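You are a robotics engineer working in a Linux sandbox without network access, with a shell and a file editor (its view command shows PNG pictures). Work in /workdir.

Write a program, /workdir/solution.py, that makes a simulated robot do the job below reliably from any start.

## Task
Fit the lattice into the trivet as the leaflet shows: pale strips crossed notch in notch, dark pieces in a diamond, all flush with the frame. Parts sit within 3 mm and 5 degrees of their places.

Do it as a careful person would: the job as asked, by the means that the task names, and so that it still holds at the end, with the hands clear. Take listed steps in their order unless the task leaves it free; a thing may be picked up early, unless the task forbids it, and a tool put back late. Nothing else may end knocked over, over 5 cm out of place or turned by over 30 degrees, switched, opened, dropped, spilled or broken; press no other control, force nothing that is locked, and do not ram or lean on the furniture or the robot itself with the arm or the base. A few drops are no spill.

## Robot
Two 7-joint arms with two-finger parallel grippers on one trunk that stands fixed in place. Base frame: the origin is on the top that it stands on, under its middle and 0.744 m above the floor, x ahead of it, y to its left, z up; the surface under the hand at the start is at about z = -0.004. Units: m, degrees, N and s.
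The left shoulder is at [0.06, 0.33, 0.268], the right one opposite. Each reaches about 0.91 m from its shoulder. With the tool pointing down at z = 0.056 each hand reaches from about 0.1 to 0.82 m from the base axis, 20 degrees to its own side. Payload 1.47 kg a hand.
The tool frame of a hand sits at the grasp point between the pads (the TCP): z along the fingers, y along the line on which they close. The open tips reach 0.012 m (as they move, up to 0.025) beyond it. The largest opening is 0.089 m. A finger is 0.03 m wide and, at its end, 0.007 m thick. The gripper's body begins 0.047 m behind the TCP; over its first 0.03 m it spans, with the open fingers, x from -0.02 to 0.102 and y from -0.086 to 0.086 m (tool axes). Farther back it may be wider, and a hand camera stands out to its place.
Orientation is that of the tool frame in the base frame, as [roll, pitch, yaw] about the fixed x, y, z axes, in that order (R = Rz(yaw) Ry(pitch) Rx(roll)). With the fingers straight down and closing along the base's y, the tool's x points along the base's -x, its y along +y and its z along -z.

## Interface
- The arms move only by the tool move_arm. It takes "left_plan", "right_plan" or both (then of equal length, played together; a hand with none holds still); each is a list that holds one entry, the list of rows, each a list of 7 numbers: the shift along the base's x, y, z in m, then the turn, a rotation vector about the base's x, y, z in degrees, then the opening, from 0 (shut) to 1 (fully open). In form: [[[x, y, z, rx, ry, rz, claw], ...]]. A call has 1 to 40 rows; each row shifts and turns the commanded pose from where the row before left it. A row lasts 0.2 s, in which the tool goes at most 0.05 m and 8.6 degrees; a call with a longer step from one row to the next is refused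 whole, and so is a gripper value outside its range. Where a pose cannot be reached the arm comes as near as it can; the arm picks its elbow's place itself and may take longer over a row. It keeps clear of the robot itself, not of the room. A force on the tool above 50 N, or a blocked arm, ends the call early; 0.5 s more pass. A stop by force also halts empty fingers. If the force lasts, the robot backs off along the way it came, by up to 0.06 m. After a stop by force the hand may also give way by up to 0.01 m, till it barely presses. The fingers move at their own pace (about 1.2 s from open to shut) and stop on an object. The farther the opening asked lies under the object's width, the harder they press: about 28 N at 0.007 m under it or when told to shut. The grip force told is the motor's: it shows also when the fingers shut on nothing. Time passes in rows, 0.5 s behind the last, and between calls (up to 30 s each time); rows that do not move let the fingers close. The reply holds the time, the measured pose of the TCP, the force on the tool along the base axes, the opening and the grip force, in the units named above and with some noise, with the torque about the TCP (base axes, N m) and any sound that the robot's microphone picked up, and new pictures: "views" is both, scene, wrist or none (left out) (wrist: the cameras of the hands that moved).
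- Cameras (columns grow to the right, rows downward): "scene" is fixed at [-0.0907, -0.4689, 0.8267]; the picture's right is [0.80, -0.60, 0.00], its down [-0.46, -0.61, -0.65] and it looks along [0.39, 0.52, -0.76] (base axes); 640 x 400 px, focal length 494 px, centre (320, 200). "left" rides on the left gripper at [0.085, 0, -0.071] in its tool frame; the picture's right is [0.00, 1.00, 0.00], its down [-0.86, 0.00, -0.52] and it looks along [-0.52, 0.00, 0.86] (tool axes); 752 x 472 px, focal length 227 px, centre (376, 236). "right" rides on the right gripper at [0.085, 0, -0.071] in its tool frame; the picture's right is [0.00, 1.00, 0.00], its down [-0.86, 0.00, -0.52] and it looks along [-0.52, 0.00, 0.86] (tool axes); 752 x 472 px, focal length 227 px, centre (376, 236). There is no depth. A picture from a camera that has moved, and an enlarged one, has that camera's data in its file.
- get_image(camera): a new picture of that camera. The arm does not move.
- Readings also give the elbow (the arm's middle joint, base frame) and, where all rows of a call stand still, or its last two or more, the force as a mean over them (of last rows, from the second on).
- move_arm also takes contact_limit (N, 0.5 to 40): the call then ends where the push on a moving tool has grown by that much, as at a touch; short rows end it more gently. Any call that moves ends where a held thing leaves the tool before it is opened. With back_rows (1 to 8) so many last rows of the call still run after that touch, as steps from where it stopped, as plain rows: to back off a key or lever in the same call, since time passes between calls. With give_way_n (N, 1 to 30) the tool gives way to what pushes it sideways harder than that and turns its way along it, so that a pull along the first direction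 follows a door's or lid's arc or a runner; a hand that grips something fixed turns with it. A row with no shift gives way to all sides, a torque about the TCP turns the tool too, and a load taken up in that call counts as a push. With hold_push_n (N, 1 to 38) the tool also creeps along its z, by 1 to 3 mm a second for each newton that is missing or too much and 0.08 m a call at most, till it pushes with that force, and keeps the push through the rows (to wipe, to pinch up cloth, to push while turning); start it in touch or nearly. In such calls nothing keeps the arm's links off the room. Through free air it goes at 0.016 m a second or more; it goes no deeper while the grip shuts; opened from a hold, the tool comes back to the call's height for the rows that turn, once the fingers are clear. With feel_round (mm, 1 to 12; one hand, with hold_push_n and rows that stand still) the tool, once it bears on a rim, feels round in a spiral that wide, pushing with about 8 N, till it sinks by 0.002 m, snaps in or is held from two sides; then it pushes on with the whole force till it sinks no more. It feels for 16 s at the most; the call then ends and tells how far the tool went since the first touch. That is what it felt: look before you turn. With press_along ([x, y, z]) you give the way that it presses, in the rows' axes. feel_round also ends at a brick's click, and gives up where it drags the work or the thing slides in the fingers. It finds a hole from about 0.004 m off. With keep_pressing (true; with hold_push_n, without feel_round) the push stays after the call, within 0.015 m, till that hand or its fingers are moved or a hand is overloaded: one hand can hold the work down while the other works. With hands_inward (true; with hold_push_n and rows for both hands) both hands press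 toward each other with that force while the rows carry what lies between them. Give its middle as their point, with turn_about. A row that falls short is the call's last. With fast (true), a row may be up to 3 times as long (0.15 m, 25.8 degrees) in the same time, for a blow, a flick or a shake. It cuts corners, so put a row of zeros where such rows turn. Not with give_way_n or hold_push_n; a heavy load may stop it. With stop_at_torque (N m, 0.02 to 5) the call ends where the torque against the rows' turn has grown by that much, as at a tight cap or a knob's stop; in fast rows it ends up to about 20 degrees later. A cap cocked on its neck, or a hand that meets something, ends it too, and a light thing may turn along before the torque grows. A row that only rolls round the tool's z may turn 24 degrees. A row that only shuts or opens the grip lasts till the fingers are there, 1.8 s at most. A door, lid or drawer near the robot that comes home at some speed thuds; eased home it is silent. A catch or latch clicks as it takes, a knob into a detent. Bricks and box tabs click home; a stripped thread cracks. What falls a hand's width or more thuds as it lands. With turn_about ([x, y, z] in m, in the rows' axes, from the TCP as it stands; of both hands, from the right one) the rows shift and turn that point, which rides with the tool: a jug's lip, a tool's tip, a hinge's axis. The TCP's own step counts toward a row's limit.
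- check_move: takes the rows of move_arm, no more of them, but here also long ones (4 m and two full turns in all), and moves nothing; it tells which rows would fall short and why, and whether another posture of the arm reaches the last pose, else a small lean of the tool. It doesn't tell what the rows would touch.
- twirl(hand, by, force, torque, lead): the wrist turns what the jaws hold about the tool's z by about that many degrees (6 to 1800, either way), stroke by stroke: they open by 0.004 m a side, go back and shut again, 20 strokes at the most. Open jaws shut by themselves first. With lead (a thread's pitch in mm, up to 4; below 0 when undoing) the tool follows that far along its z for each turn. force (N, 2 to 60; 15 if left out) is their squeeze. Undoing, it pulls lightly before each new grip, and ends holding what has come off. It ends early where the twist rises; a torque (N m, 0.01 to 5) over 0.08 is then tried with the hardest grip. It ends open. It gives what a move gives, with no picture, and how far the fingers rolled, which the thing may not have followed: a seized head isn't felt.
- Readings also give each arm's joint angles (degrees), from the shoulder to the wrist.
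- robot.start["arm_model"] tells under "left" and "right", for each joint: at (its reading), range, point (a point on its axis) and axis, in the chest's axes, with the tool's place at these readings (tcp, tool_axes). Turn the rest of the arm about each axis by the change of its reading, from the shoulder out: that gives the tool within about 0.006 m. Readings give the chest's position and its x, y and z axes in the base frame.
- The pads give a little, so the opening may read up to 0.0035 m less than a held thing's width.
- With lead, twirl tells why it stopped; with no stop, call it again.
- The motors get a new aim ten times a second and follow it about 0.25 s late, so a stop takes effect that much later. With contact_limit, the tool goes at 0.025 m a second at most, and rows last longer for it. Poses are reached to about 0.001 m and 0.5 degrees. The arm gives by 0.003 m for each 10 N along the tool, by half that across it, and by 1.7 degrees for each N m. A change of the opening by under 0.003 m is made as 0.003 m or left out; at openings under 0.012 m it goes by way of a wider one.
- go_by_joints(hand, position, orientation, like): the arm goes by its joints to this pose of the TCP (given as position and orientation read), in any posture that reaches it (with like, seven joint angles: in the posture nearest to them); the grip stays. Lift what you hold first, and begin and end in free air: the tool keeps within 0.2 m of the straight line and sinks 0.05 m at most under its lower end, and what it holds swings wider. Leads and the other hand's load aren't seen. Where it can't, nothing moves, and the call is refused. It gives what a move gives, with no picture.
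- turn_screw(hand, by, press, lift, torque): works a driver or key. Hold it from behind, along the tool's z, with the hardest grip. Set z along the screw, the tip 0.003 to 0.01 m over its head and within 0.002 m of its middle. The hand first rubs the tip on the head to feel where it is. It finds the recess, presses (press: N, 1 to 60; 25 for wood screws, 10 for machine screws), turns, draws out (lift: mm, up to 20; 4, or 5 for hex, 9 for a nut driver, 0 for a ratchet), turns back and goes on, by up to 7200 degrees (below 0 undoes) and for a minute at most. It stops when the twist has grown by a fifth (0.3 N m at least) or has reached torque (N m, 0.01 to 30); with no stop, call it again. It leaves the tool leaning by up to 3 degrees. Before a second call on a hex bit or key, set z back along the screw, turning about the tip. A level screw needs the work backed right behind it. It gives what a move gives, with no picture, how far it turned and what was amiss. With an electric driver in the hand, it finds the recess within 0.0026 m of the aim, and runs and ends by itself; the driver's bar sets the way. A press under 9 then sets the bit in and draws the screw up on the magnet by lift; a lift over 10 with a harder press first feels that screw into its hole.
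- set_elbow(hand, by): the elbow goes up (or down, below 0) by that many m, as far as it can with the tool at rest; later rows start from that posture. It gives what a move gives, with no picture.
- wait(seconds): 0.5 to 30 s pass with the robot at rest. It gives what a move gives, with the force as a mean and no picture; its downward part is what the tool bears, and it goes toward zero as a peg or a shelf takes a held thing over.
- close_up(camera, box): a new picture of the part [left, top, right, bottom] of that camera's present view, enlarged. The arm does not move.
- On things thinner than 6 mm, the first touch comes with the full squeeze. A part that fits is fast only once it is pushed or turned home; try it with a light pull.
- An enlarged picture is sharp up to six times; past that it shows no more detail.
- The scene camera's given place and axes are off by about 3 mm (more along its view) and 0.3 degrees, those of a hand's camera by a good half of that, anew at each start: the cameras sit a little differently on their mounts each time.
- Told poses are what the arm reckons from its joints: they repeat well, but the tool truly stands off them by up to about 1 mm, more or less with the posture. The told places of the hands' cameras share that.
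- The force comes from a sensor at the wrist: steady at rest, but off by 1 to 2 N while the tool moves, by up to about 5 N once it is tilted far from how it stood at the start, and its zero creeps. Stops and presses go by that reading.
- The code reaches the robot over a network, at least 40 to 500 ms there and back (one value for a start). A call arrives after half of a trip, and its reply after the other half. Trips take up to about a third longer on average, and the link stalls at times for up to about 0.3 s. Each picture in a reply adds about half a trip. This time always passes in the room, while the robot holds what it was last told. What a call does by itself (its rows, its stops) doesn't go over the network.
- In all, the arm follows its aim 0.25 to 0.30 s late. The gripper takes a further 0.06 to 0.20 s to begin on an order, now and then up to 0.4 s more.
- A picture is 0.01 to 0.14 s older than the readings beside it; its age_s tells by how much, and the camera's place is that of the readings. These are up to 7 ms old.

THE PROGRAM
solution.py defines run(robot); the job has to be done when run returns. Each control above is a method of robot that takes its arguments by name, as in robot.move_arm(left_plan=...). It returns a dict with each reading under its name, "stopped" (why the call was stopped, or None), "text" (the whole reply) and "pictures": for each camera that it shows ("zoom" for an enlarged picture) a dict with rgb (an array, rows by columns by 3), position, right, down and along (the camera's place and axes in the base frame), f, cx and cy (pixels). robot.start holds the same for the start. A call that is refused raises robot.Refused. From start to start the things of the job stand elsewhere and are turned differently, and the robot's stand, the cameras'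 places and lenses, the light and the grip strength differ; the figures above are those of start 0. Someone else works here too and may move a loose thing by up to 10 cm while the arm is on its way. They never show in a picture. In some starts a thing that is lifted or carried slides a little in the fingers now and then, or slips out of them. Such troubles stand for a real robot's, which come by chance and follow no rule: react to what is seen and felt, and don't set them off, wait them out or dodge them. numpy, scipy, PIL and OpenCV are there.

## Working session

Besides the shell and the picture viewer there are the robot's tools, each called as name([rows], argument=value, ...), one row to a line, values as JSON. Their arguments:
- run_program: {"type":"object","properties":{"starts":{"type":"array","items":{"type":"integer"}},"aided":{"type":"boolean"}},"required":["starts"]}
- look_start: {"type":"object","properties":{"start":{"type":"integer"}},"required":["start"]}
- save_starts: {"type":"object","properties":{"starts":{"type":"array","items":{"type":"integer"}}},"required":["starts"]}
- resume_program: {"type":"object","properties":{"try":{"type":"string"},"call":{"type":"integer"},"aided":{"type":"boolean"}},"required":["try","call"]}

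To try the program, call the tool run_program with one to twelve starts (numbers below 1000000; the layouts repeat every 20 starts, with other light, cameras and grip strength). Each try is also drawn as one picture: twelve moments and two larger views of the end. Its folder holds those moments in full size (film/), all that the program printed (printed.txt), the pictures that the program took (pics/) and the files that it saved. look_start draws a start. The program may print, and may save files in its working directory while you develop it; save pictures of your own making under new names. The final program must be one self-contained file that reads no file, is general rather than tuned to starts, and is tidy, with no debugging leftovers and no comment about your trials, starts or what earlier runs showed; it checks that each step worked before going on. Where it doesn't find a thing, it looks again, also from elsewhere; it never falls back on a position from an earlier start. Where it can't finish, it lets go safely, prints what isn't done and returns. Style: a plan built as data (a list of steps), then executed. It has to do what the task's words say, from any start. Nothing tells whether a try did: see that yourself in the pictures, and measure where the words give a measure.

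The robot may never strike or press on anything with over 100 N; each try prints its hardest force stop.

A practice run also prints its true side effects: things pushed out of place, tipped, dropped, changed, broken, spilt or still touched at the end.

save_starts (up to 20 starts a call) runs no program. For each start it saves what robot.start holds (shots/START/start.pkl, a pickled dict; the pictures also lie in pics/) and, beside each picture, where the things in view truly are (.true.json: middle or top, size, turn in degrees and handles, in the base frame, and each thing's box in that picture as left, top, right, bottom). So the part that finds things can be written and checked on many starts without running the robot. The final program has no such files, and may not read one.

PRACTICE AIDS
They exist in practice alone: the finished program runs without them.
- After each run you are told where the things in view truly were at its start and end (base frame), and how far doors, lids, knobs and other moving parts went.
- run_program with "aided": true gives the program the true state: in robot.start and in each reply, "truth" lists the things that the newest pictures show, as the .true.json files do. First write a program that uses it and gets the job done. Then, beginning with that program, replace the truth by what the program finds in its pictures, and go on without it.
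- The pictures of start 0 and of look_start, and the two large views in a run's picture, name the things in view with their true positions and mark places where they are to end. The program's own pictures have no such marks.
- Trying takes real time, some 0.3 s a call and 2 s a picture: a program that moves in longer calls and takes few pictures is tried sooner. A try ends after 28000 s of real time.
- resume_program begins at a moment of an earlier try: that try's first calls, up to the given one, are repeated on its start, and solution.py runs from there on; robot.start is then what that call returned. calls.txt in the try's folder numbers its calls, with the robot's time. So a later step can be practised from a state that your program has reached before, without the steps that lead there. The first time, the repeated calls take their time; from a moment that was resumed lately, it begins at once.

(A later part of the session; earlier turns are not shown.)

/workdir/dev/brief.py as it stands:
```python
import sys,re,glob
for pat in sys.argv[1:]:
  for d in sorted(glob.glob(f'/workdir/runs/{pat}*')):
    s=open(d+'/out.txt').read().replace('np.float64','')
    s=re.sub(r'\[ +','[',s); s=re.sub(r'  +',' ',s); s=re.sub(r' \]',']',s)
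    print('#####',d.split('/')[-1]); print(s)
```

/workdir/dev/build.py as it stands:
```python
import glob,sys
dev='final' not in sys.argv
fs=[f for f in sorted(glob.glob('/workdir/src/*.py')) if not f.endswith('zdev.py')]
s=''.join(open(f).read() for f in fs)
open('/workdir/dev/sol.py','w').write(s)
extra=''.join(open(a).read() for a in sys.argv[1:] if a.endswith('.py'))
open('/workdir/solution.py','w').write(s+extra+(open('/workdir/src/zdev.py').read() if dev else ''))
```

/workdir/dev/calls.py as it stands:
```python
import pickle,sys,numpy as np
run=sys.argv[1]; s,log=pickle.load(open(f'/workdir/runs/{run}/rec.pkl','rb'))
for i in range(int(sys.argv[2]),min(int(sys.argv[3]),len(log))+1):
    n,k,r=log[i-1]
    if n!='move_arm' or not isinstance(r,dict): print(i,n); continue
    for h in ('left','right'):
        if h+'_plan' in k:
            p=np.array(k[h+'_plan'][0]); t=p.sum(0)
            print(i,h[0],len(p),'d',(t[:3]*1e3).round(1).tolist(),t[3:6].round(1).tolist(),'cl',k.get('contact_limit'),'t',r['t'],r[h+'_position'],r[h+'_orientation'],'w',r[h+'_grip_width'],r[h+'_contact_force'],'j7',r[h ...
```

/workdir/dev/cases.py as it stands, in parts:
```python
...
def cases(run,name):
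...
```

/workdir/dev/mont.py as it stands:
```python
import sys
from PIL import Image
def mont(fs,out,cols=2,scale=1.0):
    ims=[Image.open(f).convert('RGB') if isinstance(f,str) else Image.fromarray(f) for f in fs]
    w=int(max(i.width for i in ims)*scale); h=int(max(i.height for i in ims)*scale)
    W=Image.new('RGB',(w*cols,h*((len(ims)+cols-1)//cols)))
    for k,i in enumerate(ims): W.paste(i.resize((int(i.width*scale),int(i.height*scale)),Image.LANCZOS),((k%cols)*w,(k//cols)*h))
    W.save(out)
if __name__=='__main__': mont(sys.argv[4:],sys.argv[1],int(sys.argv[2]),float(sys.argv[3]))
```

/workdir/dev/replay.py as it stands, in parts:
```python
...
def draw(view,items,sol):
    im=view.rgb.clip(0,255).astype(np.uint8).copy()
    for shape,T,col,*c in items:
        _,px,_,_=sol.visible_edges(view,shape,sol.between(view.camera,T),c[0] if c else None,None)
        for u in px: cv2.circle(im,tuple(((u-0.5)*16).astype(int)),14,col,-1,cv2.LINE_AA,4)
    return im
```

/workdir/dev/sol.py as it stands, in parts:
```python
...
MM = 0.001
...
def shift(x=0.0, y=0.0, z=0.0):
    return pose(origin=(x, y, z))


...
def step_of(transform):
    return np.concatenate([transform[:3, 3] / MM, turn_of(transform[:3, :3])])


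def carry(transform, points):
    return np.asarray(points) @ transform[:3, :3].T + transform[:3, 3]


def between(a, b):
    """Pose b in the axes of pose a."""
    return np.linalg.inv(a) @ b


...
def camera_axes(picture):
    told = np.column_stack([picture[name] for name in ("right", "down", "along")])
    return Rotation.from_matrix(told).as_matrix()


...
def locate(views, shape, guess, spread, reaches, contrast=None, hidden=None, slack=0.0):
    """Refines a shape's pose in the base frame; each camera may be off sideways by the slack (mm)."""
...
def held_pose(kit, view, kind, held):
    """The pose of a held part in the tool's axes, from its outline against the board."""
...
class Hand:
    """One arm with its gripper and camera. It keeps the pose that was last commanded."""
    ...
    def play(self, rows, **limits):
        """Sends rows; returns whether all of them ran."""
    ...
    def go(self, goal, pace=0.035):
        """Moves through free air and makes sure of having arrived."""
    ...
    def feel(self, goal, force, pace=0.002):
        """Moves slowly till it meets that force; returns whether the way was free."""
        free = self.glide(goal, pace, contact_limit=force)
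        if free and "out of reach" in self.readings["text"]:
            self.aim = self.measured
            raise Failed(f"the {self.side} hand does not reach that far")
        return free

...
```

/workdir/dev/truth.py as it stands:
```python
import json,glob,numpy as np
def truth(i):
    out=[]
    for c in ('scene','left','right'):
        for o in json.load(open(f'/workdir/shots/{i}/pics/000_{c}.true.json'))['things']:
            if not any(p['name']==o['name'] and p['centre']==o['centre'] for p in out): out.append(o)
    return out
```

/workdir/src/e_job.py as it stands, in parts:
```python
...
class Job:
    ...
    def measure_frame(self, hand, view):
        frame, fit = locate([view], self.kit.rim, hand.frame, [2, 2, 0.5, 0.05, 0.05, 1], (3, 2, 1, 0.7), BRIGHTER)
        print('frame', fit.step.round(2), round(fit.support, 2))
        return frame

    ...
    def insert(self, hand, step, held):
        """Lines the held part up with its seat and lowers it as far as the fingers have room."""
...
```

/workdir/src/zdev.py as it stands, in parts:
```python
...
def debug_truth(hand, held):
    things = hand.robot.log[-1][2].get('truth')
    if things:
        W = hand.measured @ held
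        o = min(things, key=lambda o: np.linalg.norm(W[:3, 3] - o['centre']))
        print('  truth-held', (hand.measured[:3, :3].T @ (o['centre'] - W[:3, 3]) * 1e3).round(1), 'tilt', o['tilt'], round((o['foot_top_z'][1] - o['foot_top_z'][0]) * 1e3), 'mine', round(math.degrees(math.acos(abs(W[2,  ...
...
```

```bash
cd /workdir && python3 dev/brief.py 013_start1 | cut -c1-330 | grep -v '^$' | awk '/#####/{n++} n==1' ; python3 dev/brief.py 013_start2 013_start4| cut -c1-260 | grep -v 'find\|cal \|rise'
```

```text
##### 013_start1
[5] find [-2.48 -0.02 6.48 0. -0. 0.28 -3.3] 1.0
[11] cal [-1.13 -0.76 -1.73 0. -0. -0.31 0.64 1.29 -0.63 -0.07 0.07 0.31] 0.89
[13] rise 0.002748997603158849 0.0009731536177788768 [0.31932814 0.00859988 0.0315] -6.029285518464075
[26] survey [('s', [-71.0, -440.0, -13.0], -1, (0.75)), ('s', [166.0, -262.0, -13.0], -1, (0.71)), ('p', [6.0, -170.0, -13.0], 1, (1.0)), ('p', [64.0, -377.0, -13.0], 1, (1.0)), ('p', [126.0, -215.0, -13.0], 1, (1.0)), ('p', [-48.0, -144.0, -13.0], 1, (1.0)), ('p', [133.0, -148.0, -13.0], 1, (0.91)), ('p', [133.0, -267.0, -13.0]
[31] find [-3.1 -1.34 8.55 -0. 0. 0.24 -2.85] 1.0
[37] cal [-0.36 -0.13 -0.45 -0. -0. 0.35 0.24 0.92 -1.55 -0.18 -0.08 -0.37] 0.98
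[39] rise -3.530195753304044e-06 0.0009737990255865204 [0.31941217 0.00790043 0.0321] -5.410950815996599
[52] survey [('s', [3.0, 258.0, -13.0], -1, (1.0)), ('s', [3.0, 226.0, -13.0], 1, (1.0)), ('s', [3.0, 290.0, -13.0], -1, (0.98)), ('s', [3.0, 322.0, -13.0], -1, (0.98)), ('s', [-1.0, 134.0, -13.0], 1, (0.98)), ('s', [2.0, 163.0, -13.0], 1, (0.97))]
[52] ===== lower strip 1
[54] sight [-0.2 0.2 0. -0. -0.4 -0.] 0.97 cost 0.2
[57] grip 0.0055 [0.5 0.6 0.5]
[59] held [-0.84 0.11 0.05 0. 0.02 -0.46] 0.91 0.6 95
[59] truth-held [0.1 -0.5 1.3] tilt 1 19 mine 0.4
[63] frame [-0.21 -0.42 0.16 -0.03 -0.07 0.02] 0.92
[63] truth-held [-0.8 0.1 1.3] tilt 1 20 mine 0.0
[65] lowered False -0.3 [0.1 0.1 1.2] [0.32 0.36 19.09 -0.07 -0.11 -0.05]
[67] frame [-0.11 -0.52 0.08 -0.02 -0.06 0.02] 0.94
[67] truth-held [-0.3 -0.5 0.9] tilt 0 19 mine 0.0
[69] lowered False -0.4 [0. 0.2 0.9] [0.38 0.17 19.19 -0.06 -0.02 0.05]
[71] frame [0.01 -0.56 0.14 -0.02 -0.05 -0.] 0.94
[71] truth-held [-0.1 -0.1 0.7] tilt 0 19 mine 0.0
[73] lowered False -0.3 [0.4 0.1 0.5] [0.71 0.19 19.14 -0.05 -0.03 0.07]
[75] frame [0.03 -0.48 -0.09 -0.03 -0.06 0.01] 0.96
[75] truth-held [-0.1 -0.5 1.4] tilt 0 19 mine 0.0
[77] lowered False 0.0 [0.3 -0.2 1.] [0.46 -0.07 18.75 -0.06 -0.12 0.06]
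[79] frame [0.01 -0.45 -0.05 -0.05 -0.07 0.03] 0.96
[79] truth-held [-1. -0.4 1.4] tilt 0 19 mine 0.0
[81] lowered False -0.1 [0.4 -0.3 0.2] [0.38 -0.15 18.91 -0.06 0. 0.04]
[82] TROUBLE the part does not go into its seat
[82] not done: lower strip 1 the part does not go into its seat
##### 013_start2
[26] survey [('p', [7.0, -197.0, -13.0], 1, (1.0)), ('p', [-20.0, -341.0, -13.0], 1, (1.0)), ('p', [44.0, -359.0, -13.0], 1, (1.0)), ('p', [133.0, 0.0, -13.0], 1, (1.0)), ('p', [29.0, -134.0, -13.0], 1, (1.0)), ('p', [125.0, -255.0, -13.0], 1, (1.0)), ('p', [1
[52] survey [('s', [1.0, 256.0, -13.0], -1, (1.0)), ('s', [1.0, 225.0, -13.0], 1, (1.0)), ('s', [44.0, 162.0, -13.0], 1, (0.99)), ('s', [1.0, 288.0, -13.0], -1, (0.98)), ('s', [1.0, 320.0, -13.0], -1, (0.98)), ('s', [-79.0, 127.0, -13.0], 1, (0.75)), ('p', [13
[52] ===== lower strip 1
[54] sight [-0.6 -0.3 0.1 0. 0.3 -0.1] 1.0 cost 0.1
[57] grip 0.0056 [0.4 0.3 0.1]
[59] held [0.29 -0.1 -0.35 0. 0.01 -0.18] 0.97 0.73 109
[59] truth-held [-0. -0.4 0.5] tilt 1 21 mine 0.3
[63] frame [-0.01 -0.16 -0.17 0.03 -0.02 0.01] 0.94
[63] truth-held [-0.6 0.5 0.7] tilt 1 21 mine 0.2
[65] lowered True 17.8 [-0.4 -0.3 2.2] [0.11 0.33 0.81 -0.01 0.19 0.02]
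[76] pressed [0.3 -0.1 0.2]
[76] ===== lower strip 2
[79] sight [-0.3 -0.3 0.1 -0. 0.3 -0.] 1.0 cost 0.1
[82] grip 0.0056 [0.1 0.4 -0.1]
[84] held [-0.01 -0.12 0.1 0. 0.01 -0.05] 0.96 0.6 92
[84] truth-held [0. -0.2 -0.5] tilt 0 19 mine 0.3
[88] frame [-0.02 0.1 0.07 0.02 0.01 -0.01] 0.93
[88] truth-held [-0.6 0.3 -1.] tilt 0 20 mine 0.1
[90] lowered False 1.7 [0.2 0.2 -0.5] [-0.24 0.43 16.9 -0.09 -0.09 -0.2]
[92] frame [0.29 0.14 -0.05 0.01 -0. -0.06] 0.94
[92] truth-held [0.5 -0.2 -0.8] tilt 0 20 mine 0.1
[94] lowered True 18.6 [0.1 -0.1 -0.4] [0.11 0.11 0.02 -0.1 -0.08 -0.14]
[105] pressed [0.3 0.3 -0.]
[105] ===== lower strip 3
[108] sight [-0.1 0.2 0. -0. -0. -0.1] 0.75 cost 5.3
[110] pick touched 0.002986603780567039
[112] grip 0.0 [-0.7 -0.1 3.1]
[113] TROUBLE the fingers did not close on the part
[127] survey [('s', [1.0, 257.0, -13.0], -1, (1.0)), ('s', [1.0, 288.0, -13.0], -1, (0.98)), ('s', [1.0, 320.0, -12.0], -1, (0.97)), ('s', [-78.0, 127.0, -13.0], 1, (0.75)), ('p', [134.0, 1.0, -13.0], 1, (1.0))]
[129] sight [-0.1 0.2 0. 0. -0. -0.1] 0.75 cost 5.4
[131] pick touched 0.0033085992325098887
[131] TROUBLE the fingers met something on the way down
[145] survey [('s', [1.0, 256.0, -13.0], -1, (0.99)), ('s', [1.0, 288.0, -12.0], -1, (0.98)), ('s', [1.0, 320.0, -13.0], -1, (0.98)), ('s', [-78.0, 127.0, -13.0], 1, (0.75)), ('p', [134.0, 1.0, -13.0], 1, (1.0))]
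[147] sight [-0.2 0.3 0. -0. -0. -0.] 0.75 cost 5.3
[149] pick touched 0.003190048781960504
[149] TROUBLE the fingers met something on the way down
[163] survey [('s', [1.0, 256.0, -13.0], -1, (1.0)), ('s', [1.0, 288.0, -13.0], -1, (0.98)), ('s', [1.0, 319.0, -13.0], -1, (0.98)), ('s', [-78.0, 127.0, -13.0], 1, (0.75)), ('p', [134.0, 1.0, -13.0], 1, (1.0))]
[163] not done: lower strip 3 gave up

##### 013_start4
[26] survey [('p', [-34.0, -392.0, -14.0], 1, (1.0)), ('p', [130.0, -218.0, -22.0], 0, (1.0)), ('p', [55.0, -232.0, -14.0], 1, (1.0)), ('p', [123.0, -334.0, -14.0], 1, (1.0)), ('p', [56.0, -383.0, -14.0], 1, (1.0)), ('p', [-84.0, -212.0, -19.0], 0, (1.0)), ('p
[52] survey [('s', [1.0, 243.0, -13.0], 1, (1.0)), ('s', [1.0, 312.0, -13.0], -1, (0.98)), ('s', [1.0, 346.0, -13.0], -1, (0.98)), ('s', [1.0, 176.0, -13.0], 1, (0.98)), ('s', [1.0, 278.0, -14.0], -1, (0.97)), ('s', [0.0, 210.0, -14.0], 1, (0.97))]
[52] ===== lower strip 1
[54] sight [0.4 -0.2 0.1 0. 0.3 -0.1] 0.96 cost 0.1
[57] grip 0.0061 [0. 0.7 0.4]
[59] held [-0.13 -0.53 -0.21 0. 0.02 0.05] 0.9 0.6 92
[59] truth-held [-1.3 -0.2 -0.1] tilt 0 20 mine 0.6
[63] frame [0.32 -0.4 0.3 -0.03 0.01 0.01] 0.93
[63] truth-held [-1.6 1.3 0.6] tilt 1 23 mine 0.1
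[65] lowered False 10.7 [-0.3 0.6 1.] [-0.02 0.28 9.45 -0.08 -0.44 0.09]
[76] pressed [-0.3 -0.3 -0.3]
[76] ===== lower strip 2
[79] sight [0.7 -0.2 0.1 0. 0.3 -0.1] 0.99 cost 0.1
[82] grip 0.0061 [-0.2 0.3 0.5]
[84] held [-0.32 -0.59 -1.21 -0. 0.02 -0.03] 0.91 0.6 89
[84] truth-held [-1.2 0.2 1.5] tilt 0 21 mine 0.5
[88] frame [0.27 -0.03 0.13 -0.04 0.05 0.01] 0.94
[88] truth-held [-1.3 0.9 0.3] tilt 0 21 mine 0.1
[90] lowered True 19.0 [-0.4 0.7 2.] [0.17 0.11 1.17 0.05 0.17 -0.14]
[101] pressed [-0.1 -0.2 -0.2]
[101] ===== lower strip 3
[104] sight [0. 0.3 0.1 0. 0.3 -0.1] 0.96 cost 0.1
[107] grip 0.0061 [0.2 0.5 0.5]
[109] held [-0.05 -0.56 -0.71 -0. 0.03 -0.03] 0.87 0.6 92
[109] truth-held [-0.9 0.3 -0.] tilt 0 20 mine 0.4
[113] frame [0.09 -0.12 0.16 -0.05 0.05 -0.02] 0.93
[113] truth-held [-1.3 0.7 0.2] tilt 1 22 mine 0.1
[115] lowered False 10.5 [-0.3 0.8 0.6] [-0.23 0.55 9.65 -0.05 -0.41 0.09]
[126] pressed [-0.2 -0.2 -0.3]
[126] ===== upper strip 1
[129] sight [0. -0.5 -0.1 0. -0.5 0.] 1.0 cost 0.0
[132] grip 0.0061 [-0.2 0.5 0.1]
[134] held [0.13 -0.68 -1.88 0. 0.01 0.02] 0.92 0.6 79
[134] truth-held [-1.3 0.2 2.] tilt 180 21 mine 0.7
[138] frame [0.34 -0.01 -0.17 -0.06 -0.06 0.04] 0.85
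[138] truth-held [-1. -0.2 1.3] tilt 180 22 mine 0.3
[140] lowered False 0.2 [0. 1. 0.4] [-0.13 -0.46 -19.91 -0.04 -0. 0.11]
[142] frame [0.27 0.04 -0.12 -0.06 -0.05 0.03] 0.85
[142] truth-held [-0.1 0.1 1.8] tilt 180 21 mine 0.3
[144] lowered False -0.7 [-0.1 0.6 0.7] [-0.03 -0.1 -20.87 -0.04 -0.1 0.11]
[146] frame [-0.02 0.05 0.14 -0.07 -0.04 0.02] 0.82
[146] truth-held [-0.4 -0.3 1.9] tilt 180 21 mine 0.2
[148] lowered False -0.5 [-0.3 1.1 0.9] [-0.09 0.38 -20.61 -0.03 -0.09 0.]
[150] frame [-0.04 0.13 0.16 -0.07 -0.04 0.02] 0.84
[150] truth-held [-0.9 0.1 0.9] tilt 180 20 mine 0.2
[152] lowered False -0.1 [-0.6 1. 0.2] [-4.700e-01 -9.000e-02 -2.018e+01 -3.000e-02 1.000e-02 -0.000e+00]
[154] frame [0.15 -0.1 0.1 -0.06 -0.05 0.03] 0.85
[154] truth-held [-0.3 -0.4 0.6] tilt 180 20 mine 0.2
[156] lowered False -0.3 [-0.7 0.8 0.4] [3.000e-02 -2.400e-01 -2.045e+01 -4.000e-02 -0.000e+00 1.000e-02]
[157] TROUBLE the part does not go into its seat
[157] not done: upper strip 1 the part does not go into its seat
```

```bash
cd /workdir && cat dev/replay.py && python3 dev/brief.py 013_start3 013_start5 013_start12 | grep 'lowered\|TROUBLE\|#####\|not done\|STOP\|held \[\|rise\|cal ' | grep -v truth | cut -c1-130
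```

```text
"""offline replay of a recorded run: replies are handed out in order"""
import pickle,sys,numpy as np,cv2
sys.path.insert(0,'/workdir/dev')
np.set_printoptions(precision=2,suppress=True,linewidth=170)
class End(BaseException): pass
class Fake:
    class Refused(Exception): pass
    def __init__(s,run,stop=None):
        s.start,s.log=pickle.load(open(f'/workdir/runs/{run}/rec.pkl','rb')); s.i=0; s.stop=stop
    def __getattr__(s,name):
        def call(**kw):
            if s.i>=len(s.log) or s.i==s.stop: raise End()
            n,k,r=s.log[s.i]
            if n!=name: print('DIVERGED at',s.i,n,name); raise End()
            s.i+=1
            return r
        return call
def draw(view,items,sol):
    im=view.rgb.clip(0,255).astype(np.uint8).copy()
    for shape,T,col,*c in items:
        _,px,_,_=sol.visible_edges(view,shape,sol.between(view.camera,T),c[0] if c else None,None)
        for u in px: cv2.circle(im,tuple(((u-0.5)*16).astype(int)),14,col,-1,cv2.LINE_AA,4)
    return im
##### 013_start3
[11] cal [-0.37 -0.35 0.75 -0. -0. 0.23 -0.39 -0.55 -0.84 -0.03 0.08 -0.24] 0.95
[13] rise 0.0006997875579792812 0.0010102220427600963 [0.37583255 0.02869509 0.0341] 6.5617746234373175
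[37] cal [0.91 -2.4 -3.4 -0. -0. -0.34 1.15 -0.76 -0.14 0.3 0.16 0.37] 0.92
[39] rise -0.0008367421369694789 0.0010079929909519508 [0.37563892 0.02907383 0.0341] 6.055154410093306
[59] held [-0.8 0.59 0.06 0. 0.02 0.37] 0.92 0.6 106
[65] lowered False 0.7 [-0.4 0. 0.] [-0.32 0.31 18.76 -0.05 -0.07 -0.3]
[69] lowered False 6.0 [-0.7 -0.1 0.4] [-0.07 0.34 13.45 0.08 0.23 -0.32]
[88] held [-0.39 0.59 -0.44 0. 0.02 0.31] 0.92 0.6 104
[94] lowered False 0.6 [-0.9 0.2 0.] [-0.44 0.03 18.9 -0.3 0.14 0.1]
[98] lowered False 0.5 [-0.7 -0.1 -0.3] [-0.1 0.09 19.02 0.07 -0.26 0.07]
[102] lowered False 9.5 [-0.5 0.7 0.2] [-0.16 -0.3 10. -0.13 -0.46 0.02]
[121] held [-0.72 0.54 -0.05 0. 0.02 0.36] 0.9 0.6 105
[127] lowered True 18.4 [-1.3 0.7 2.4] [0.25 -0.1 1.05 -0.08 -0.31 -0.24]
[146] held [-0.92 0.52 -0.94 0. 0.01 0.37] 0.91 0.6 82
[152] lowered True 4.1 [-2.3 0.5 2.9] [0.16 0.46 -15.35 0.18 0.47 -0.11]
[171] held [-0.78 0.57 -0.32 0. 0.01 0.34] 0.93 0.6 87
[177] lowered True 4.8 [-3.5 0.5 3.] [1.000e-02 6.600e-01 -1.464e+01 5.000e-02 3.900e-01 -6.000e-02]
[196] held [-0.81 0.53 -0.67 0. 0.01 0.4] 0.94 0.6 78
[202] lowered True 4.1 [-3.5 -0.3 3.] [-0.06 0.15 -15.4 -0.05 0.44 0.09]
[221] held [-0.24 0.56 0.97 -0. -0. 0.04] 0.92 0.6 38
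[227] lowered True 10.8 [-0.4 0.7 0.2] [0.16 0.63 8.69 -0.1 -0.05 0.09]
[241] held [0.02 0.47 0.33 0. -0. -0.29] 0.85 0.91 54
[248] lowered True 10.1 [-0.2 0.5 0.4] [0.57 -0.27 9.38 -0.05 0. -0.11]
[261] held [0.28 0.62 0.38 -0. -0. -0.11] 0.93 0.55 44
[267] lowered True 10.8 [-0.5 0.2 0.4] [-0.35 0.69 8.68 0.2 0.03 -0.11]
[281] held [0.19 0.45 0.48 0. -0. -0.18] 0.96 0.91 52
[288] lowered True 10.1 [0.1 0.4 0.3] [0.51 -0.1 9.35 -0.17 0.13 0.01]
[301] held [0.11 0.55 0.25 0. -0.01 -0.21] 0.93 0.91 57
[307] lowered True 10.2 [-0.1 0.3 0.4] [0.03 0.21 9.32 -0.09 0.03 0.21]
[321] held [-0.11 0.5 0.25 0. -0.01 -0.2] 0.95 0.91 56
[328] lowered True 10.8 [-0.2 0.4 0.3] [-0.11 -0.22 8.65 -0.11 0.02 -0.25]
[341] held [-0.1 0.5 0.2 -0. -0. -0.] 0.87 0.67 54
[347] lowered True 9.6 [0. 0.2 0.1] [-0.34 -0.05 9.91 0.08 -0. -0.21]
[360] held [0.11 0.7 0.39 -0. 0. 0.19] 0.95 0.89 58
[366] lowered True 10.4 [0.2 0.4 0.5] [0.25 -0.18 9.05 -0. -0.17 0.15]
##### 013_start5
[11] cal [-0.45 0.68 -0.03 -0. 0. 0.1 -0.05 0.12 0.83 0.05 0.05 -0.11] 0.96
[13] rise 0.0023398483513500413 0.0010039087614086219 [0.34120308 0.10575469 0.0263] 2.5909889848525682
[37] cal [0.48 -1.67 0.5 0. 0. 0.17 -0.11 -0.64 -2.46 -0.1 -0.03 -0.17] 0.99
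[39] rise -0.0017271821597357115 0.0010054252561281262 [0.34184893 0.10662708 0.0272] 2.709042170107224
[59] held [-0.21 -0.12 -0.26 0. 0.01 -0.08] 0.88 0.6 101
[65] lowered True 18.2 [-2.2 2. 5.3] [0.16 0.37 1.2 0.13 -0.22 -0.13]
[84] held [0.1 -0.23 -0.44 0. 0.01 -0.05] 0.91 0.6 87
[90] lowered False 10.0 [-0.8 1.2 0.9] [-0.25 0.43 9.4 -0.18 -0.17 -0.35]
[118] held [-0.14 -0.26 -0.78 0. 0.01 -0.05] 0.87 0.6 89
[124] lowered True 19.2 [-0.2 -0.5 0.9] [0.31 0.33 0.23 -0.07 0.09 -0.03]
[143] held [-0.08 -0.23 -0.62 0. 0.01 -0.03] 0.9 0.6 79
[149] lowered True 6.2 [0.1 -0.1 0.2] [-0.21 0.23 -13.15 0. 0.29 -0.04]
[168] held [0.2 -0.26 -0.35 0. 0.01 -0.02] 0.85 0.6 80
[174] lowered True 6.6 [0.1 -0.3 0.4] [0.16 -0.1 -12.82 0.21 0.11 -0.04]
[193] held [-0.18 -0.2 -0.89 0. 0.01 -0.09] 0.89 0.6 76
[199] lowered True 5.4 [-1.4 -0.4 2.5] [0.1 0.12 -14. -0.05 0.28 0.]
[218] held [0.51 0.03 -0.14 -0. -0. -0.1] 0.87 0.63 47
[224] lowered False -0.6 [-1. -0.8 0.8] [0.11 0.73 19.99 0.15 -0.22 0.17]
[228] lowered True 9.0 [-3.3 -0.6 1.1] [-2.700e-01 1.000e-02 1.039e+01 -1.400e-01 1.700e-01 2.000e-02]
[241] held [0.68 -0.14 -0.93 -0. -0.01 0.15] 1.0 0.91 45
[247] lowered False 1.7 [-0.4 -0.3 0.3] [-0.3 -0.82 17.73 0.02 -0.05 0.07]
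[251] lowered False 1.8 [-0.4 -0.3 0.2] [-0.07 -0.74 17.61 0.04 -0.04 0.1]
[255] lowered True 7.9 [-0.3 0. 0.4] [-1.000e-02 -5.100e-01 1.145e+01 4.000e-02 -4.000e-02 1.000e-01]
[268] held [0.71 -0.14 -0.93 -0. -0.01 0.06] 1.0 0.91 48
[274] lowered True 9.3 [-0.6 -0.1 0.1] [0.19 -0.03 10.11 0.1 0.14 -0.16]
[287] held [0.55 -0.12 -0.86 -0. -0. 0.1] 1.0 0.91 48
[293] lowered True 9.3 [-0.5 -0.3 0.3] [0.05 -0.09 10.14 0.06 -0.16 -0.09]
[306] held [-0.11 -0.28 0.69 0. -0. -0.16] 0.96 0.91 52
[312] lowered True 11.1 [-0.2 0.4 0.3] [0.12 0.13 8.33 0.02 0.02 -0.25]
[325] held [0. -0.16 0.85 -0. -0. 0.08] 1.0 0.91 46
[331] lowered True 10.7 [-0.5 0.2 0.1] [-0.08 0.02 8.68 0.1 0.27 -0.19]
[345] held [-0.47 -0.08 1.42 -0. -0. -0.01] 1.0 0.6 32
[352] lowered True 10.1 [-0.1 -0.2 -0.2] [-0.12 -0.11 9.32 0.09 -0.01 0.23]
[362] TROUBLE the fingers met something on the way down
[380] TROUBLE the fingers met something on the way down
[398] TROUBLE the fingers met something on the way down
[412] not done: right piece 4 gave up
##### 013_start12
[11] cal [0.47 1.58 -1.84 -0. -0. 0.36 0.59 -0.12 0.06 -0.16 0.06 -0.4] 0.95
[13] rise 0.000546933550599097 0.001017665753673843 [0.37227465 -0.0350948 0.0307] -5.405196721087175
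[37] cal [1.24 0.1 -0.74 0. -0. 0.48 0.31 -0.76 -1.53 -0.11 -0.02 -0.49] 0.96
[39] rise 0.0021025985528683525 0.0010188228166118155 [0.37266845 -0.03543458 0.0308] -5.244243034980277
[59] held [-0.68 -0.27 0.04 -0. 0.02 -0.37] 0.9 0.6 96
[65] lowered True 19.4 [-0.1 0.2 -0.1] [0.06 0.13 0.22 -0.05 0.08 0.04]
[84] held [-0.52 -0.17 -0.24 0. 0.01 -0.46] 0.91 0.6 94
[90] lowered False 10.7 [-0.4 -0.1 0.3] [-0.64 -0.21 8.97 -0.25 -0.02 0.08]
[109] held [-0.74 -0.21 -0.4 0. 0.02 -0.44] 0.94 0.6 93
[115] lowered False 1.0 [0.5 0.2 0.2] [0.46 0.51 18.7 -0.13 -0.08 0.2]
[119] lowered False 10.1 [0.1 0. -0.1] [0.29 0.27 9.57 -0.12 -0.4 0.22]
[138] held [-0.83 -0.23 -0.55 -0. 0.01 -0.42] 0.93 0.6 83
[144] lowered False 0.9 [-0.8 -0.1 0.4] [-0.18 -0.08 -18.71 0.05 -0.26 0.02]
[148] lowered True 5.5 [-1.2 2.1 3.1] [-0.21 0.12 -14.18 0.12 0.64 0.03]
[167] held [-0.86 -0.14 -0.41 -0. 0.02 -0.46] 0.86 0.6 81
[173] lowered True 4.4 [-1.2 1.1 2.9] [-0.11 0.26 -15.29 0.02 0.41 0.08]
[192] held [-0.56 -0.22 -0.43 -0. 0.02 -0.43] 0.93 0.6 82
[198] lowered True 4.8 [-1.9 0.5 2.3] [0.02 -0.13 -14.83 0.22 0.57 -0.04]
[217] held [0.37 0.19 -1.07 -0. -0.01 -0.1] 0.84 0.58 49
[223] lowered True 9.0 [-0.4 0.3 0.1] [-0.3 -0.36 10.62 -0.12 0.21 0.15]
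[236] held [-0.29 0.14 -1.16 0. -0. -0.36] 0.98 0.91 51
[242] lowered True 8.9 [-0.4 0.1 0.1] [0.32 0.14 10.71 0.18 -0.05 0.19]
[255] held [-1.04 0.19 0.31 0. -0. -0.34] 0.98 0.91 50
[261] lowered True 10.1 [0. -0.2 0.] [-0.37 -0.59 9.6 -0.08 -0.19 -0.21]
[275] held [-0.66 0.02 1.69 0. -0. -0.] 1.0 0.6 32
[282] lowered True 11.0 [-0.2 0. 0.] [0.88 -0.39 8.62 -0.34 0.04 -0.13]
[292] TROUBLE the fingers met something on the way down
[314] held [-0.65 0.06 1.53 -0. -0. 0.01] 1.0 0.6 32
[321] lowered False 1.4 [-0.4 0.3 0.1] [1.01 0.65 18.21 -0.09 -0.27 -0.21]
[325] lowered False 2.8 [-1.1 -1.5 0.6] [-0.62 0.97 16.83 0.22 0.14 -0.22]
[329] lowered False 3.0 [-0.6 -1.1 0.3] [-0.67 0.41 16.69 0.12 0.14 0.28]
[333] lowered False 2.9 [-0.4 -0.6 -0.1] [-0.49 0.79 16.75 0.13 0.05 -0.2]
[337] lowered False 2.7 [-0.4 -0.9 -0.1] [-0.12 1.06 16.99 0.23 -0.25 -0.11]
[338] TROUBLE the part does not go into its seat
[338] not done: right piece 1 the part does not go into its seat
```

```bash
cd /workdir && cat > dev/t_ins.py <<'E'
import sys; sys.path.insert(0,'/workdir/dev')
from cases import *
run=sys.argv[1]; c1=int(sys.argv[2]); c2=int(sys.argv[3])
ims=[]
for call,(kit,view,kind,held) in cases(run,'held_pose'):
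    if call==c1:
        H=sol.held_pose(kit,view,kind,held); view.rgb0=view.rgb
        ims.append(draw(view,[(kit.solid[kind],view.tool@H,(255,0,0),sol.WARMER)],sol)); break
for call,(job,hand,view) in cases(run,'measure_frame'):
    if call==c2:
        F=job.measure_frame(hand,view)
        ims.append(draw(view,[(kit.solid[kind],view.tool@H,(255,0,0),sol.WARMER),(kit.rim,F,(0,255,0))],sol)); break
mont(ims,'/tmp/a.png',1,1.5)
E
python3 dev/t_ins.py 013_start1 59 63
```

```text
held [-0.84  0.11  0.05  0.    0.02 -0.46] 0.91 0.6 95
frame [-0.21 -0.42  0.16 -0.03 -0.07  0.02] 0.92
```

View /tmp/a.png

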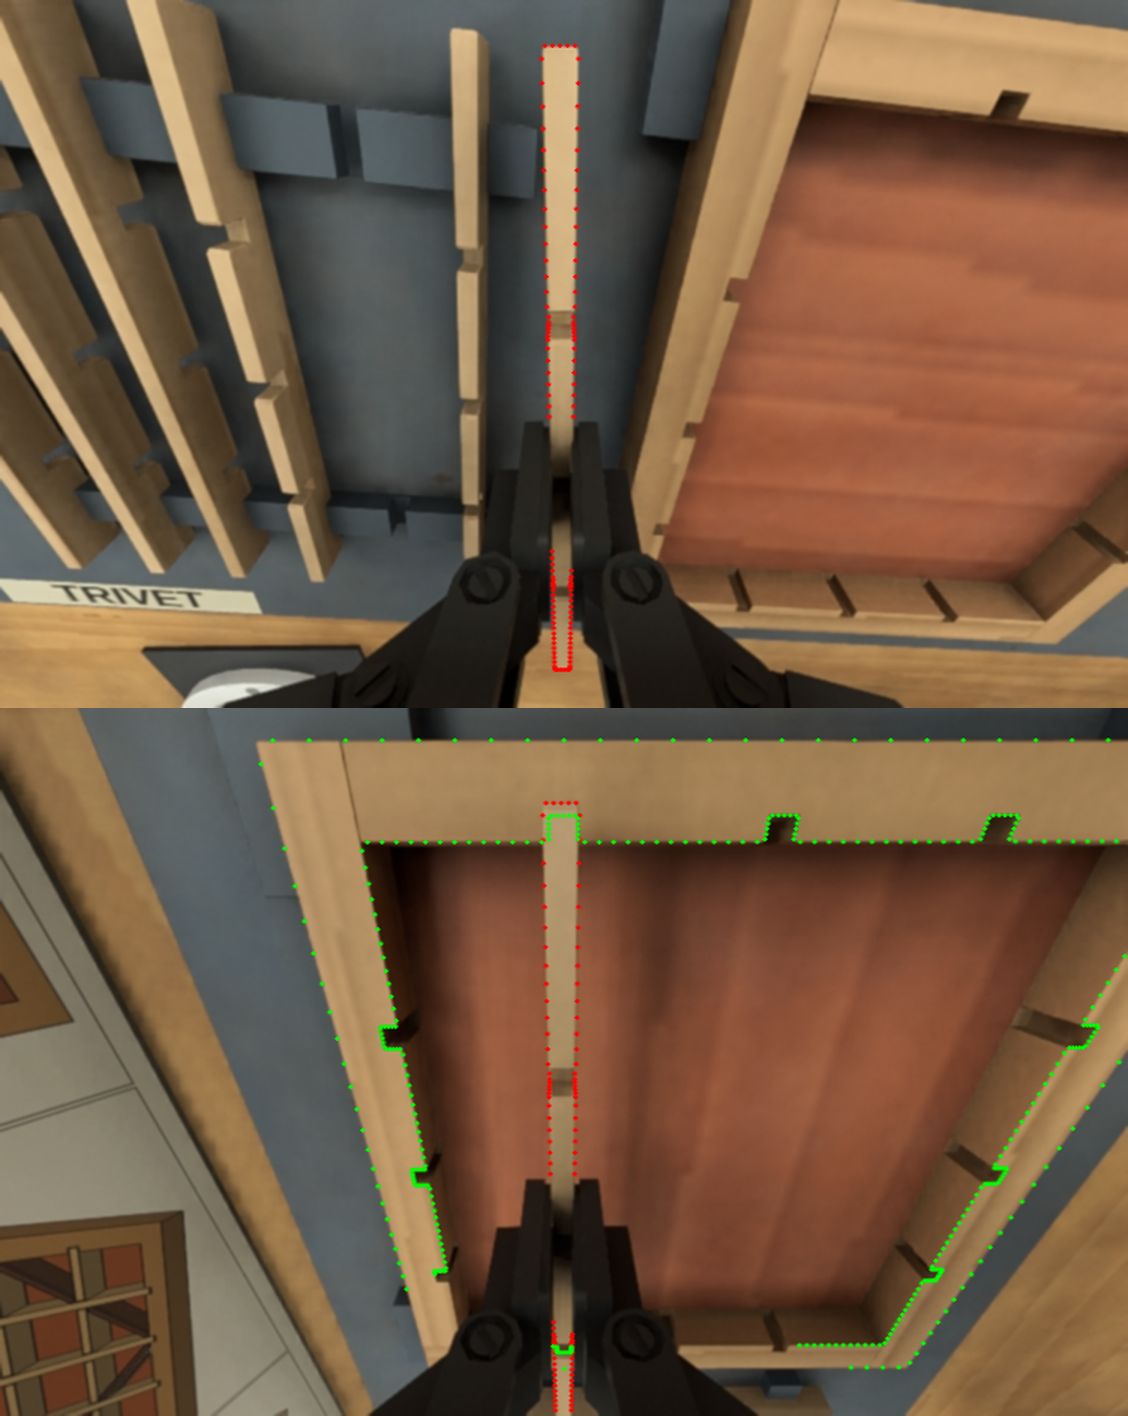

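```bash
cd /workdir && cat > /tmp/x_grid.py <<'E'

def run(robot):
    side = 'left' if robot.start['left_grip_width'] < 0.008 else 'right'
    h = Hand.__new__(Hand); h.robot = robot; h.side = side; h.sign = 1 if side == 'left' else -1
    h.readings = robot.start; h.aim = h.measured; h.opening = 0.0; h.loaded = True
    home = h.measured
    out = []
    for dy in (-1.6, -0.8, 0, 0.8, 1.6):
        row = []
        for dx in (-1.6, -0.8, 0, 0.8, 1.6):
            top = home @ shift(dx * MM, dy * MM)
            h.go(shift(z=0.006) @ top); h.go(top)
            h.feel(shift(z=-0.012) @ top, 3)
            s = step_of(between(home, h.measured))
            row.append('(%4.1f %4.1f)%5.1f' % tuple(s[:3]))
            h.go(shift(z=0.006) @ top)
        print(' '.join(row))
E
python3 dev/build.py /tmp/x_grid.py; head -c 600 runs/013_start1/calls.txt; sed -n 60,68p runs/013_start1/calls.txt | cut -c1-150
```

```text
1 3.5 s move_arm
2 6.0 s move_arm
3 6.1 s close_up
4 7.5 s move_arm
5 7.7 s close_up
6 9.0 s move_arm
7 9.2 s close_up
8 12.7 s move_arm
9 12.8 s close_up
10 16.4 s move_arm
11 16.5 s close_up
12 20.2 s move_arm
13 22.4 s move_arm
14 23.7 s move_arm
15 26.1 s move_arm
16 26.3 s close_up
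17 28.4 s move_arm
18 28.5 s close_up
19 30.7 s move_arm
20 30.8 s close_up
21 33.1 s move_arm
22 33.3 s close_up
23 35.4 s move_arm
24 35.5 s close_up
25 37.5 s move_arm
26 37.6 s close_up
27 44.2 s move_arm
28 47.9 s move_arm
29 48.0 s close_up
30 49.5 s move_arm
31 49.6 s close_up
32 51.1 s move_arm
33 51.2 60 96.0 s move_arm
61 99.4 s move_arm
62 100.3 s move_arm
63 100.4 s close_up
64 101.4 s move_arm
65 103.4 s move_arm
66 104.2 s move_arm
67 104.4 s close_up
68 105.3 s move_arm
```

resume_program(try="013_start1", call=64)

```text
start 1: the program ran to its end; ended at 211 s after 100 calls; force stops 0; side effects: lattice strip2 is still touched; picture: runs/014_start1/film.png
truly, at the start (base frame, m): notched strip middle [0.336, 0.171, 0.02], turned -6.0 degrees; notched strip middle [0.346, 0.266, 0.02], turned -6.0 degrees; notched strip middle [0.33, 0.142, 0.018], turned 180.0 degrees; notched strip middle [0.349, 0.297, 0.02], turned -6.0 degrees; notched strip middle [0.342, 0.234, 0.02], turned -6.0 degrees; notched strip middle [0.352, 0.329, 0.02], turned -6.0 degrees; pointed piece middle [0.255, -0.13, 0.018], turned 165.0 degrees; pointed piece middle [0.421, -0.218, 0.018], turned 103.0 degrees; pointed piece middle [0.412, -0.32, 0.018], turned 49.0 degrees; pointed piece middle [0.422, -0.271, 0.018], turned -172.0 degrees; pointed piece middle [0.307, -0.161, 0.018], turned -105.0 degrees; pointed piece middle [0.435, -0.152, 0.018], turned 111.0 degrees; pointed piece middle [0.225, -0.356, 0.018], turned 71.0 degrees; pointed piece middle [0.343, -0.372, 0.018], turned 149.0 degrees; lattice frame middle [0.319, 0.008, 0.02], turned -96.0 degrees; lattice trivet leaflet middle [0.605, 0.01, 0.13], turned -95.0 degrees
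truly, at the end (base frame, m): notched strip middle [0.336, 0.171, 0.02], turned -6.0 degrees; notched strip middle [0.346, 0.266, 0.02], turned -6.0 degrees; notched strip middle [0.365, 0.003, 0.052], turned 84.0 degrees; notched strip middle [0.349, 0.297, 0.02], turned -6.0 degrees; notched strip middle [0.342, 0.234, 0.02], turned -6.0 degrees; notched strip middle [0.352, 0.329, 0.02], turned -6.0 degrees; pointed piece middle [0.255, -0.13, 0.018], turned 165.0 degrees; pointed piece middle [0.421, -0.218, 0.018], turned 103.0 degrees; pointed piece middle [0.412, -0.32, 0.018], turned 49.0 degrees; pointed piece middle [0.422, -0.271, 0.018], turned -172.0 degrees; pointed piece middle [0.307, -0.161, 0.018], turned -105.0 degrees; pointed piece middle [0.435, -0.152, 0.018], turned 111.0 degrees; pointed piece middle [0.225, -0.356, 0.018], turned 71.0 degrees; pointed piece middle [0.343, -0.372, 0.018], turned 149.0 degrees; lattice frame middle [0.319, 0.008, 0.02], turned -96.0 degrees; blue jig board middle [0.319, 0.008, 0.009], turned -96.0 degrees
```

```bash
cd /workdir && cat runs/014_start1/out.txt; python3 dev/calls.py 013_start1 60 66 | cut -c1-200
```

```text
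[20] (-0.4 -1.8)  6.6 (-0.4 -1.4)  6.5 ( 0.5 -2.1)  6.5 ( 1.4 -2.2)  6.6 ( 1.6 -1.4)  4.2
[40] (-1.4 -0.9)  4.1 (-0.1 -1.4)  4.1 ( 0.0 -1.7)  4.2 ( 0.7 -0.7)  4.3 ( 1.9 -1.2)  4.6
[60] (-1.5 -0.3)  4.4 (-0.6  0.3)  5.1 (-0.0 -0.1)  5.0 ( 1.0 -0.3)  4.9 ( 1.5 -0.1)  4.8
[80] (-1.4  0.8)  5.0 (-0.1  0.5)  7.2 ( 0.4  0.5) 11.6 ( 0.5  1.2) 11.9 ( 1.1  0.4)  2.8
[100] (-1.0  1.3)  9.1 (-0.3  1.3)  9.4 ( 0.1  1.1) 12.5 ( 0.6  1.1) 11.6 ( 1.1  1.3) 11.8
60 l 1 d [-0.0, 0.0, 24.8] [0.0, 0.0, 0.0] cl None t 96.0 [0.3304, 0.1414, 0.0978] [179.9, -0.1, -0.1] w 0.0055 [0.7, 0.2, 0.0] j7 31.6  
61 l 14 d [35.2, -139.3, -0.1] [0.3, 0.1, -95.8] cl None t 99.4 [0.366, 0.002, 0.0977] [-180.0, 0.1, -95.9] w 0.0055 [0.3, -0.2, 0.7] j7 -46.6  
62 l 1 d [-0.0, 0.1, -20.0] [0.0, -0.0, 0.0] cl None t 100.3 [0.366, 0.0021, 0.077] [-180.0, 0.1, -95.8] w 0.0055 [0.1, 0.1, 0.0] j7 -45.7  
63 close_up
64 l 1 d [-0.3, -0.3, -4.7] [-0.0, -0.1, 0.0] cl None t 101.4 [0.366, 0.0023, 0.0729] [-180.0, 0.1, -95.8] w 0.0055 [0.6, -0.2, 0.4] j7 -45.5  
65 l 13 d [-0.0, -0.1, -25.9] [0.0, -0.0, -0.0] cl 8 t 103.4 [0.366, 0.0017, 0.0657] [-180.0, 0.0, -95.9] w 0.0055 [0.1, 0.1, 1.2] j7 -45.2 stopped in row 7 (left hand): the force on the tool changed 
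66 l 1 d [-0.1, -0.0, 11.7] [0.0, 0.0, 0.0] cl None t 104.2 [0.3655, 0.0026, 0.0776] [-180.0, 0.1, -95.7] w 0.0055 [0.2, 0.1, -0.1] j7 -45.6  
```

```bash
cd /workdir && cat > /tmp/x_look.py <<'E'

def run(robot):
    from PIL import Image
    ims = []
    for box_ in ([316, 40, 436, 115], [316, 330, 436, 405], [316, 170, 436, 245]):
        ims.append(robot.close_up(camera='left', box=box_)['pictures']['zoom']['rgb'])
    h = Hand.__new__(Hand); h.robot = robot; h.side = 'left'; h.readings = robot.start
    sc = robot.get_image(camera='scene')['pictures']['scene']
    for x in (0.097, -0.097):
        p = carry(h.measured, (x, 0, 0.033)); l = camera_axes(sc).T @ (p - sc['position']); u = l[:2] / l[2] * sc['f'] + [sc['cx'], sc['cy']]
        ims.append(robot.close_up(camera='scene', box=[float(v) for v in (u[0] - 48, u[1] - 30, u[0] + 48, u[1] + 30)])['pictures']['zoom']['rgb'])
    for k, im in enumerate(ims): Image.fromarray(im).save(f'z{k}.png')
E
python3 dev/build.py /tmp/x_look.py
```

```text
(no output)
```

resume_program(try="013_start1", call=65)

```text
start 1: the program ran to its end; ended at 105 s after 6 calls; force stops 0; side effects: lattice strip2 is still touched; picture: runs/015_start1/film.png
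truly, at the start (base frame, m): notched strip middle [0.336, 0.171, 0.02], turned -6.0 degrees; notched strip middle [0.346, 0.266, 0.02], turned -6.0 degrees; notched strip middle [0.33, 0.142, 0.018], turned 180.0 degrees; notched strip middle [0.349, 0.297, 0.02], turned -6.0 degrees; notched strip middle [0.342, 0.234, 0.02], turned -6.0 degrees; notched strip middle [0.352, 0.329, 0.02], turned -6.0 degrees; pointed piece middle [0.255, -0.13, 0.018], turned 165.0 degrees; pointed piece middle [0.421, -0.218, 0.018], turned 103.0 degrees; pointed piece middle [0.412, -0.32, 0.018], turned 49.0 degrees; pointed piece middle [0.422, -0.271, 0.018], turned -172.0 degrees; pointed piece middle [0.307, -0.161, 0.018], turned -105.0 degrees; pointed piece middle [0.435, -0.152, 0.018], turned 111.0 degrees; pointed piece middle [0.225, -0.356, 0.018], turned 71.0 degrees; pointed piece middle [0.343, -0.372, 0.018], turned 149.0 degrees; lattice frame middle [0.319, 0.008, 0.02], turned -96.0 degrees; lattice trivet leaflet middle [0.605, 0.01, 0.13], turned -95.0 degrees
truly, at the end (base frame, m): notched strip middle [0.336, 0.171, 0.02], turned -6.0 degrees; notched strip middle [0.346, 0.266, 0.02], turned -6.0 degrees; notched strip middle [0.366, 0.003, 0.041], turned 84.0 degrees; notched strip middle [0.349, 0.297, 0.02], turned -6.0 degrees; notched strip middle [0.342, 0.234, 0.02], turned -6.0 degrees; notched strip middle [0.352, 0.329, 0.02], turned -6.0 degrees; pointed piece middle [0.255, -0.13, 0.018], turned 165.0 degrees; pointed piece middle [0.412, -0.32, 0.018], turned 49.0 degrees; pointed piece middle [0.422, -0.271, 0.018], turned -172.0 degrees; pointed piece middle [0.307, -0.161, 0.018], turned -105.0 degrees; pointed piece middle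 [0.225, -0.356, 0.018], turned 71.0 degrees; pointed piece middle [0.343, -0.372, 0.018], turned 149.0 degrees; lattice frame middle [0.319, 0.008, 0.02], turned -96.0 degrees; blue jig board middle [0.319, 0.008, 0.009], turned -96.0 degrees; lattice trivet leaflet middle [0.605, 0.01, 0.13], turned -95.0 degrees
```

```bash
cd /workdir && python3 dev/mont.py /tmp/a.png 3 0.6 runs/015_start1/z?.png
```

```text
(no output)
```

View /tmp/a.png

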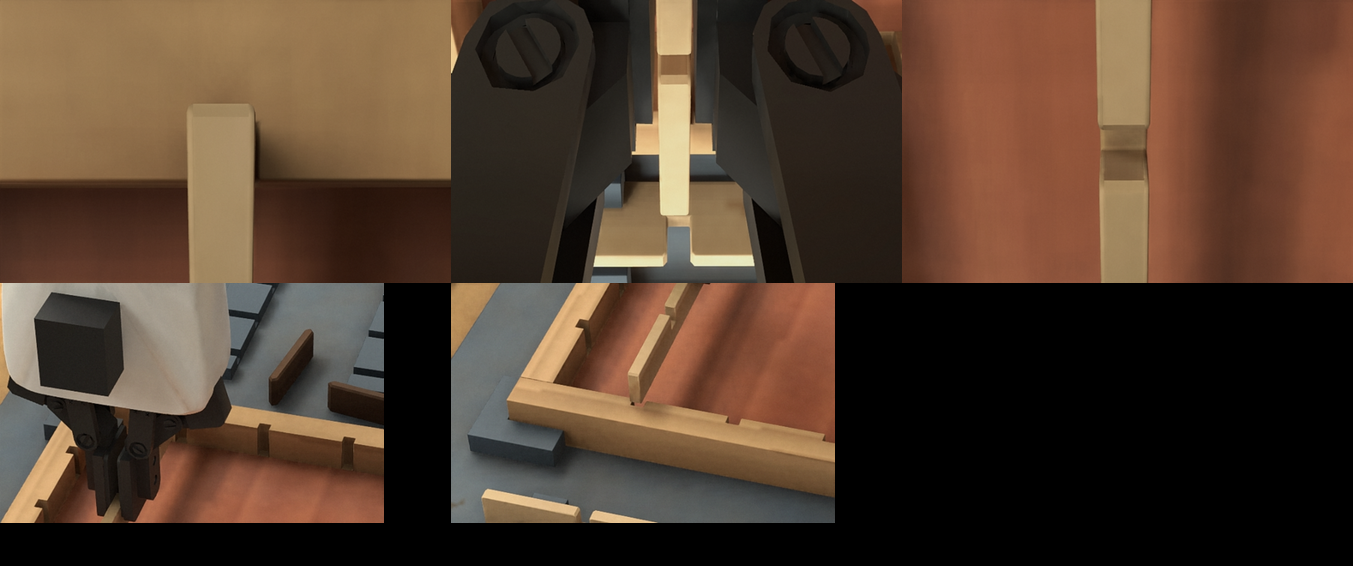

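```bash
cd /workdir && cat > dev/t_tilt.py <<'E'
import sys; sys.path.insert(0,'/workdir/dev')
from cases import *
np.set_printoptions(precision=2,suppress=True)
for run in sys.argv[1:]:
  print(run)
  for k,(call,(job,hand,view)) in enumerate(cases(run,'measure_frame')):
    if k>5 and k%4: continue
    out=[]
    for sp in ([2,2,.5,.05,.05,1],[2,2,2,.5,.5,1]):
        F,fit=sol.locate([view],job.kit.rim,hand.frame,sp,(3,2,1,.7),sol.BRIGHTER)
        # where the frame says the point under the strip top is
        p=sol.carry(view.tool,(0.0,0,0.0136)); out.append(sol.carry(np.linalg.inv(F),p))
    d=(out[1]-out[0]); d=view.tool[:3,:3].T@hand.frame[:3,:3]@d
    print(call,fit.step,round(fit.support,2),'tool-axes change',d*1e3)
E
python3 dev/t_tilt.py 013_start1 013_start3 013_start4
cat > /tmp/x_round.py <<'E'

def run(robot):
    side = 'left' if robot.start['left_grip_width'] < 0.008 else 'right'
    h = Hand.__new__(Hand); h.robot = robot; h.side = side; h.sign = 1 if side == 'left' else -1
    h.readings = robot.start; h.aim = h.measured; h.opening = 0.0; h.loaded = True
    home = h.measured
    h.play([[0] * 6] * 3, hold_push_n=8, feel_round=2)
    print(h.readings['text'][:900]); print(step_of(between(home, h.measured)).round(2))
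    debug_truth(h, shift(z=0.023))
    robot.get_image(camera='scene')
E
python3 dev/build.py /tmp/x_round.py
```

```text
013_start1
63 [-0.26 -0.42  0.21 -0.02 -0.13  0.01] 0.93 tool-axes change [-0.02 -0.08  0.1 ]
67 [-0.16 -0.52  0.12 -0.02 -0.11  0.01] 0.94 tool-axes change [-0.01 -0.07  0.08]
71 [-0.03 -0.56  0.18 -0.02 -0.1  -0.01] 0.94 tool-axes change [-0.01 -0.07  0.08]
75 [-0.01 -0.48 -0.05 -0.03 -0.1   0.01] 0.96 tool-axes change [-0.01 -0.06  0.07]
79 [-0.03 -0.46 -0.01 -0.06 -0.11  0.02] 0.96 tool-axes change [-0.01 -0.06  0.07]
013_start3
63 [-0.56  0.52 -0.51 -0.12 -0.3  -0.03] 0.93 tool-axes change [ 0.02 -0.22  0.25]
67 [-0.43  0.47 -0.35 -0.12 -0.29 -0.01] 0.91 tool-axes change [ 0.02 -0.25  0.29]
92 [-0.49  0.13 -0.24 -0.14 -0.25  0.01] 0.93 tool-axes change [ 0.05 -0.29  0.01]
96 [-0.5   0.02 -0.28 -0.13 -0.28  0.04] 0.94 tool-axes change [ 0.03 -0.28 -0.  ]
100 [-0.61 -0.05 -0.26 -0.12 -0.28 -0.02] 0.95 tool-axes change [ 0.05 -0.29 -0.  ]
125 [-0.35 -0.07 -0.07 -0.14 -0.25 -0.01] 0.9 tool-axes change [ 0.1  -0.25 -0.25]
200 [-0.45 -0.78 -0.59  0.13 -0.28 -0.06] 0.84 tool-axes change [ 0.12 -0.16  0.17]
286 [ 0.12 -0.19 -0.29 -0.14  0.01 -0.05] 0.8 tool-axes change [ 0.02  0.13 -0.17]
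364 [ 0.16  0.01  0.37 -0.25 -0.15 -0.05] 0.86 tool-axes change [-0.28 -0.24 -0.05]
013_start4
63 [ 0.34 -0.39  0.29 -0.05  0.03  0.01] 0.93 tool-axes change [ 0.02  0.02 -0.02]
88 [ 0.33 -0.02  0.13 -0.07  0.09  0.02] 0.95 tool-axes change [0.03 0.08 0.  ]
113 [ 0.14 -0.11  0.21 -0.07  0.09 -0.01] 0.93 tool-axes change [0.   0.08 0.1 ]
138 [ 0.33  0.16 -0.05 -0.22 -0.05  0.01] 0.85 tool-axes change [0.02 0.26 0.26]
142 [ 0.26  0.21 -0.01 -0.21 -0.06  0.01] 0.83 tool-axes change [0.03 0.25 0.24]
146 [-0.03  0.23  0.27 -0.24 -0.02  0.  ] 0.83 tool-axes change [0.01 0.27 0.29]
```

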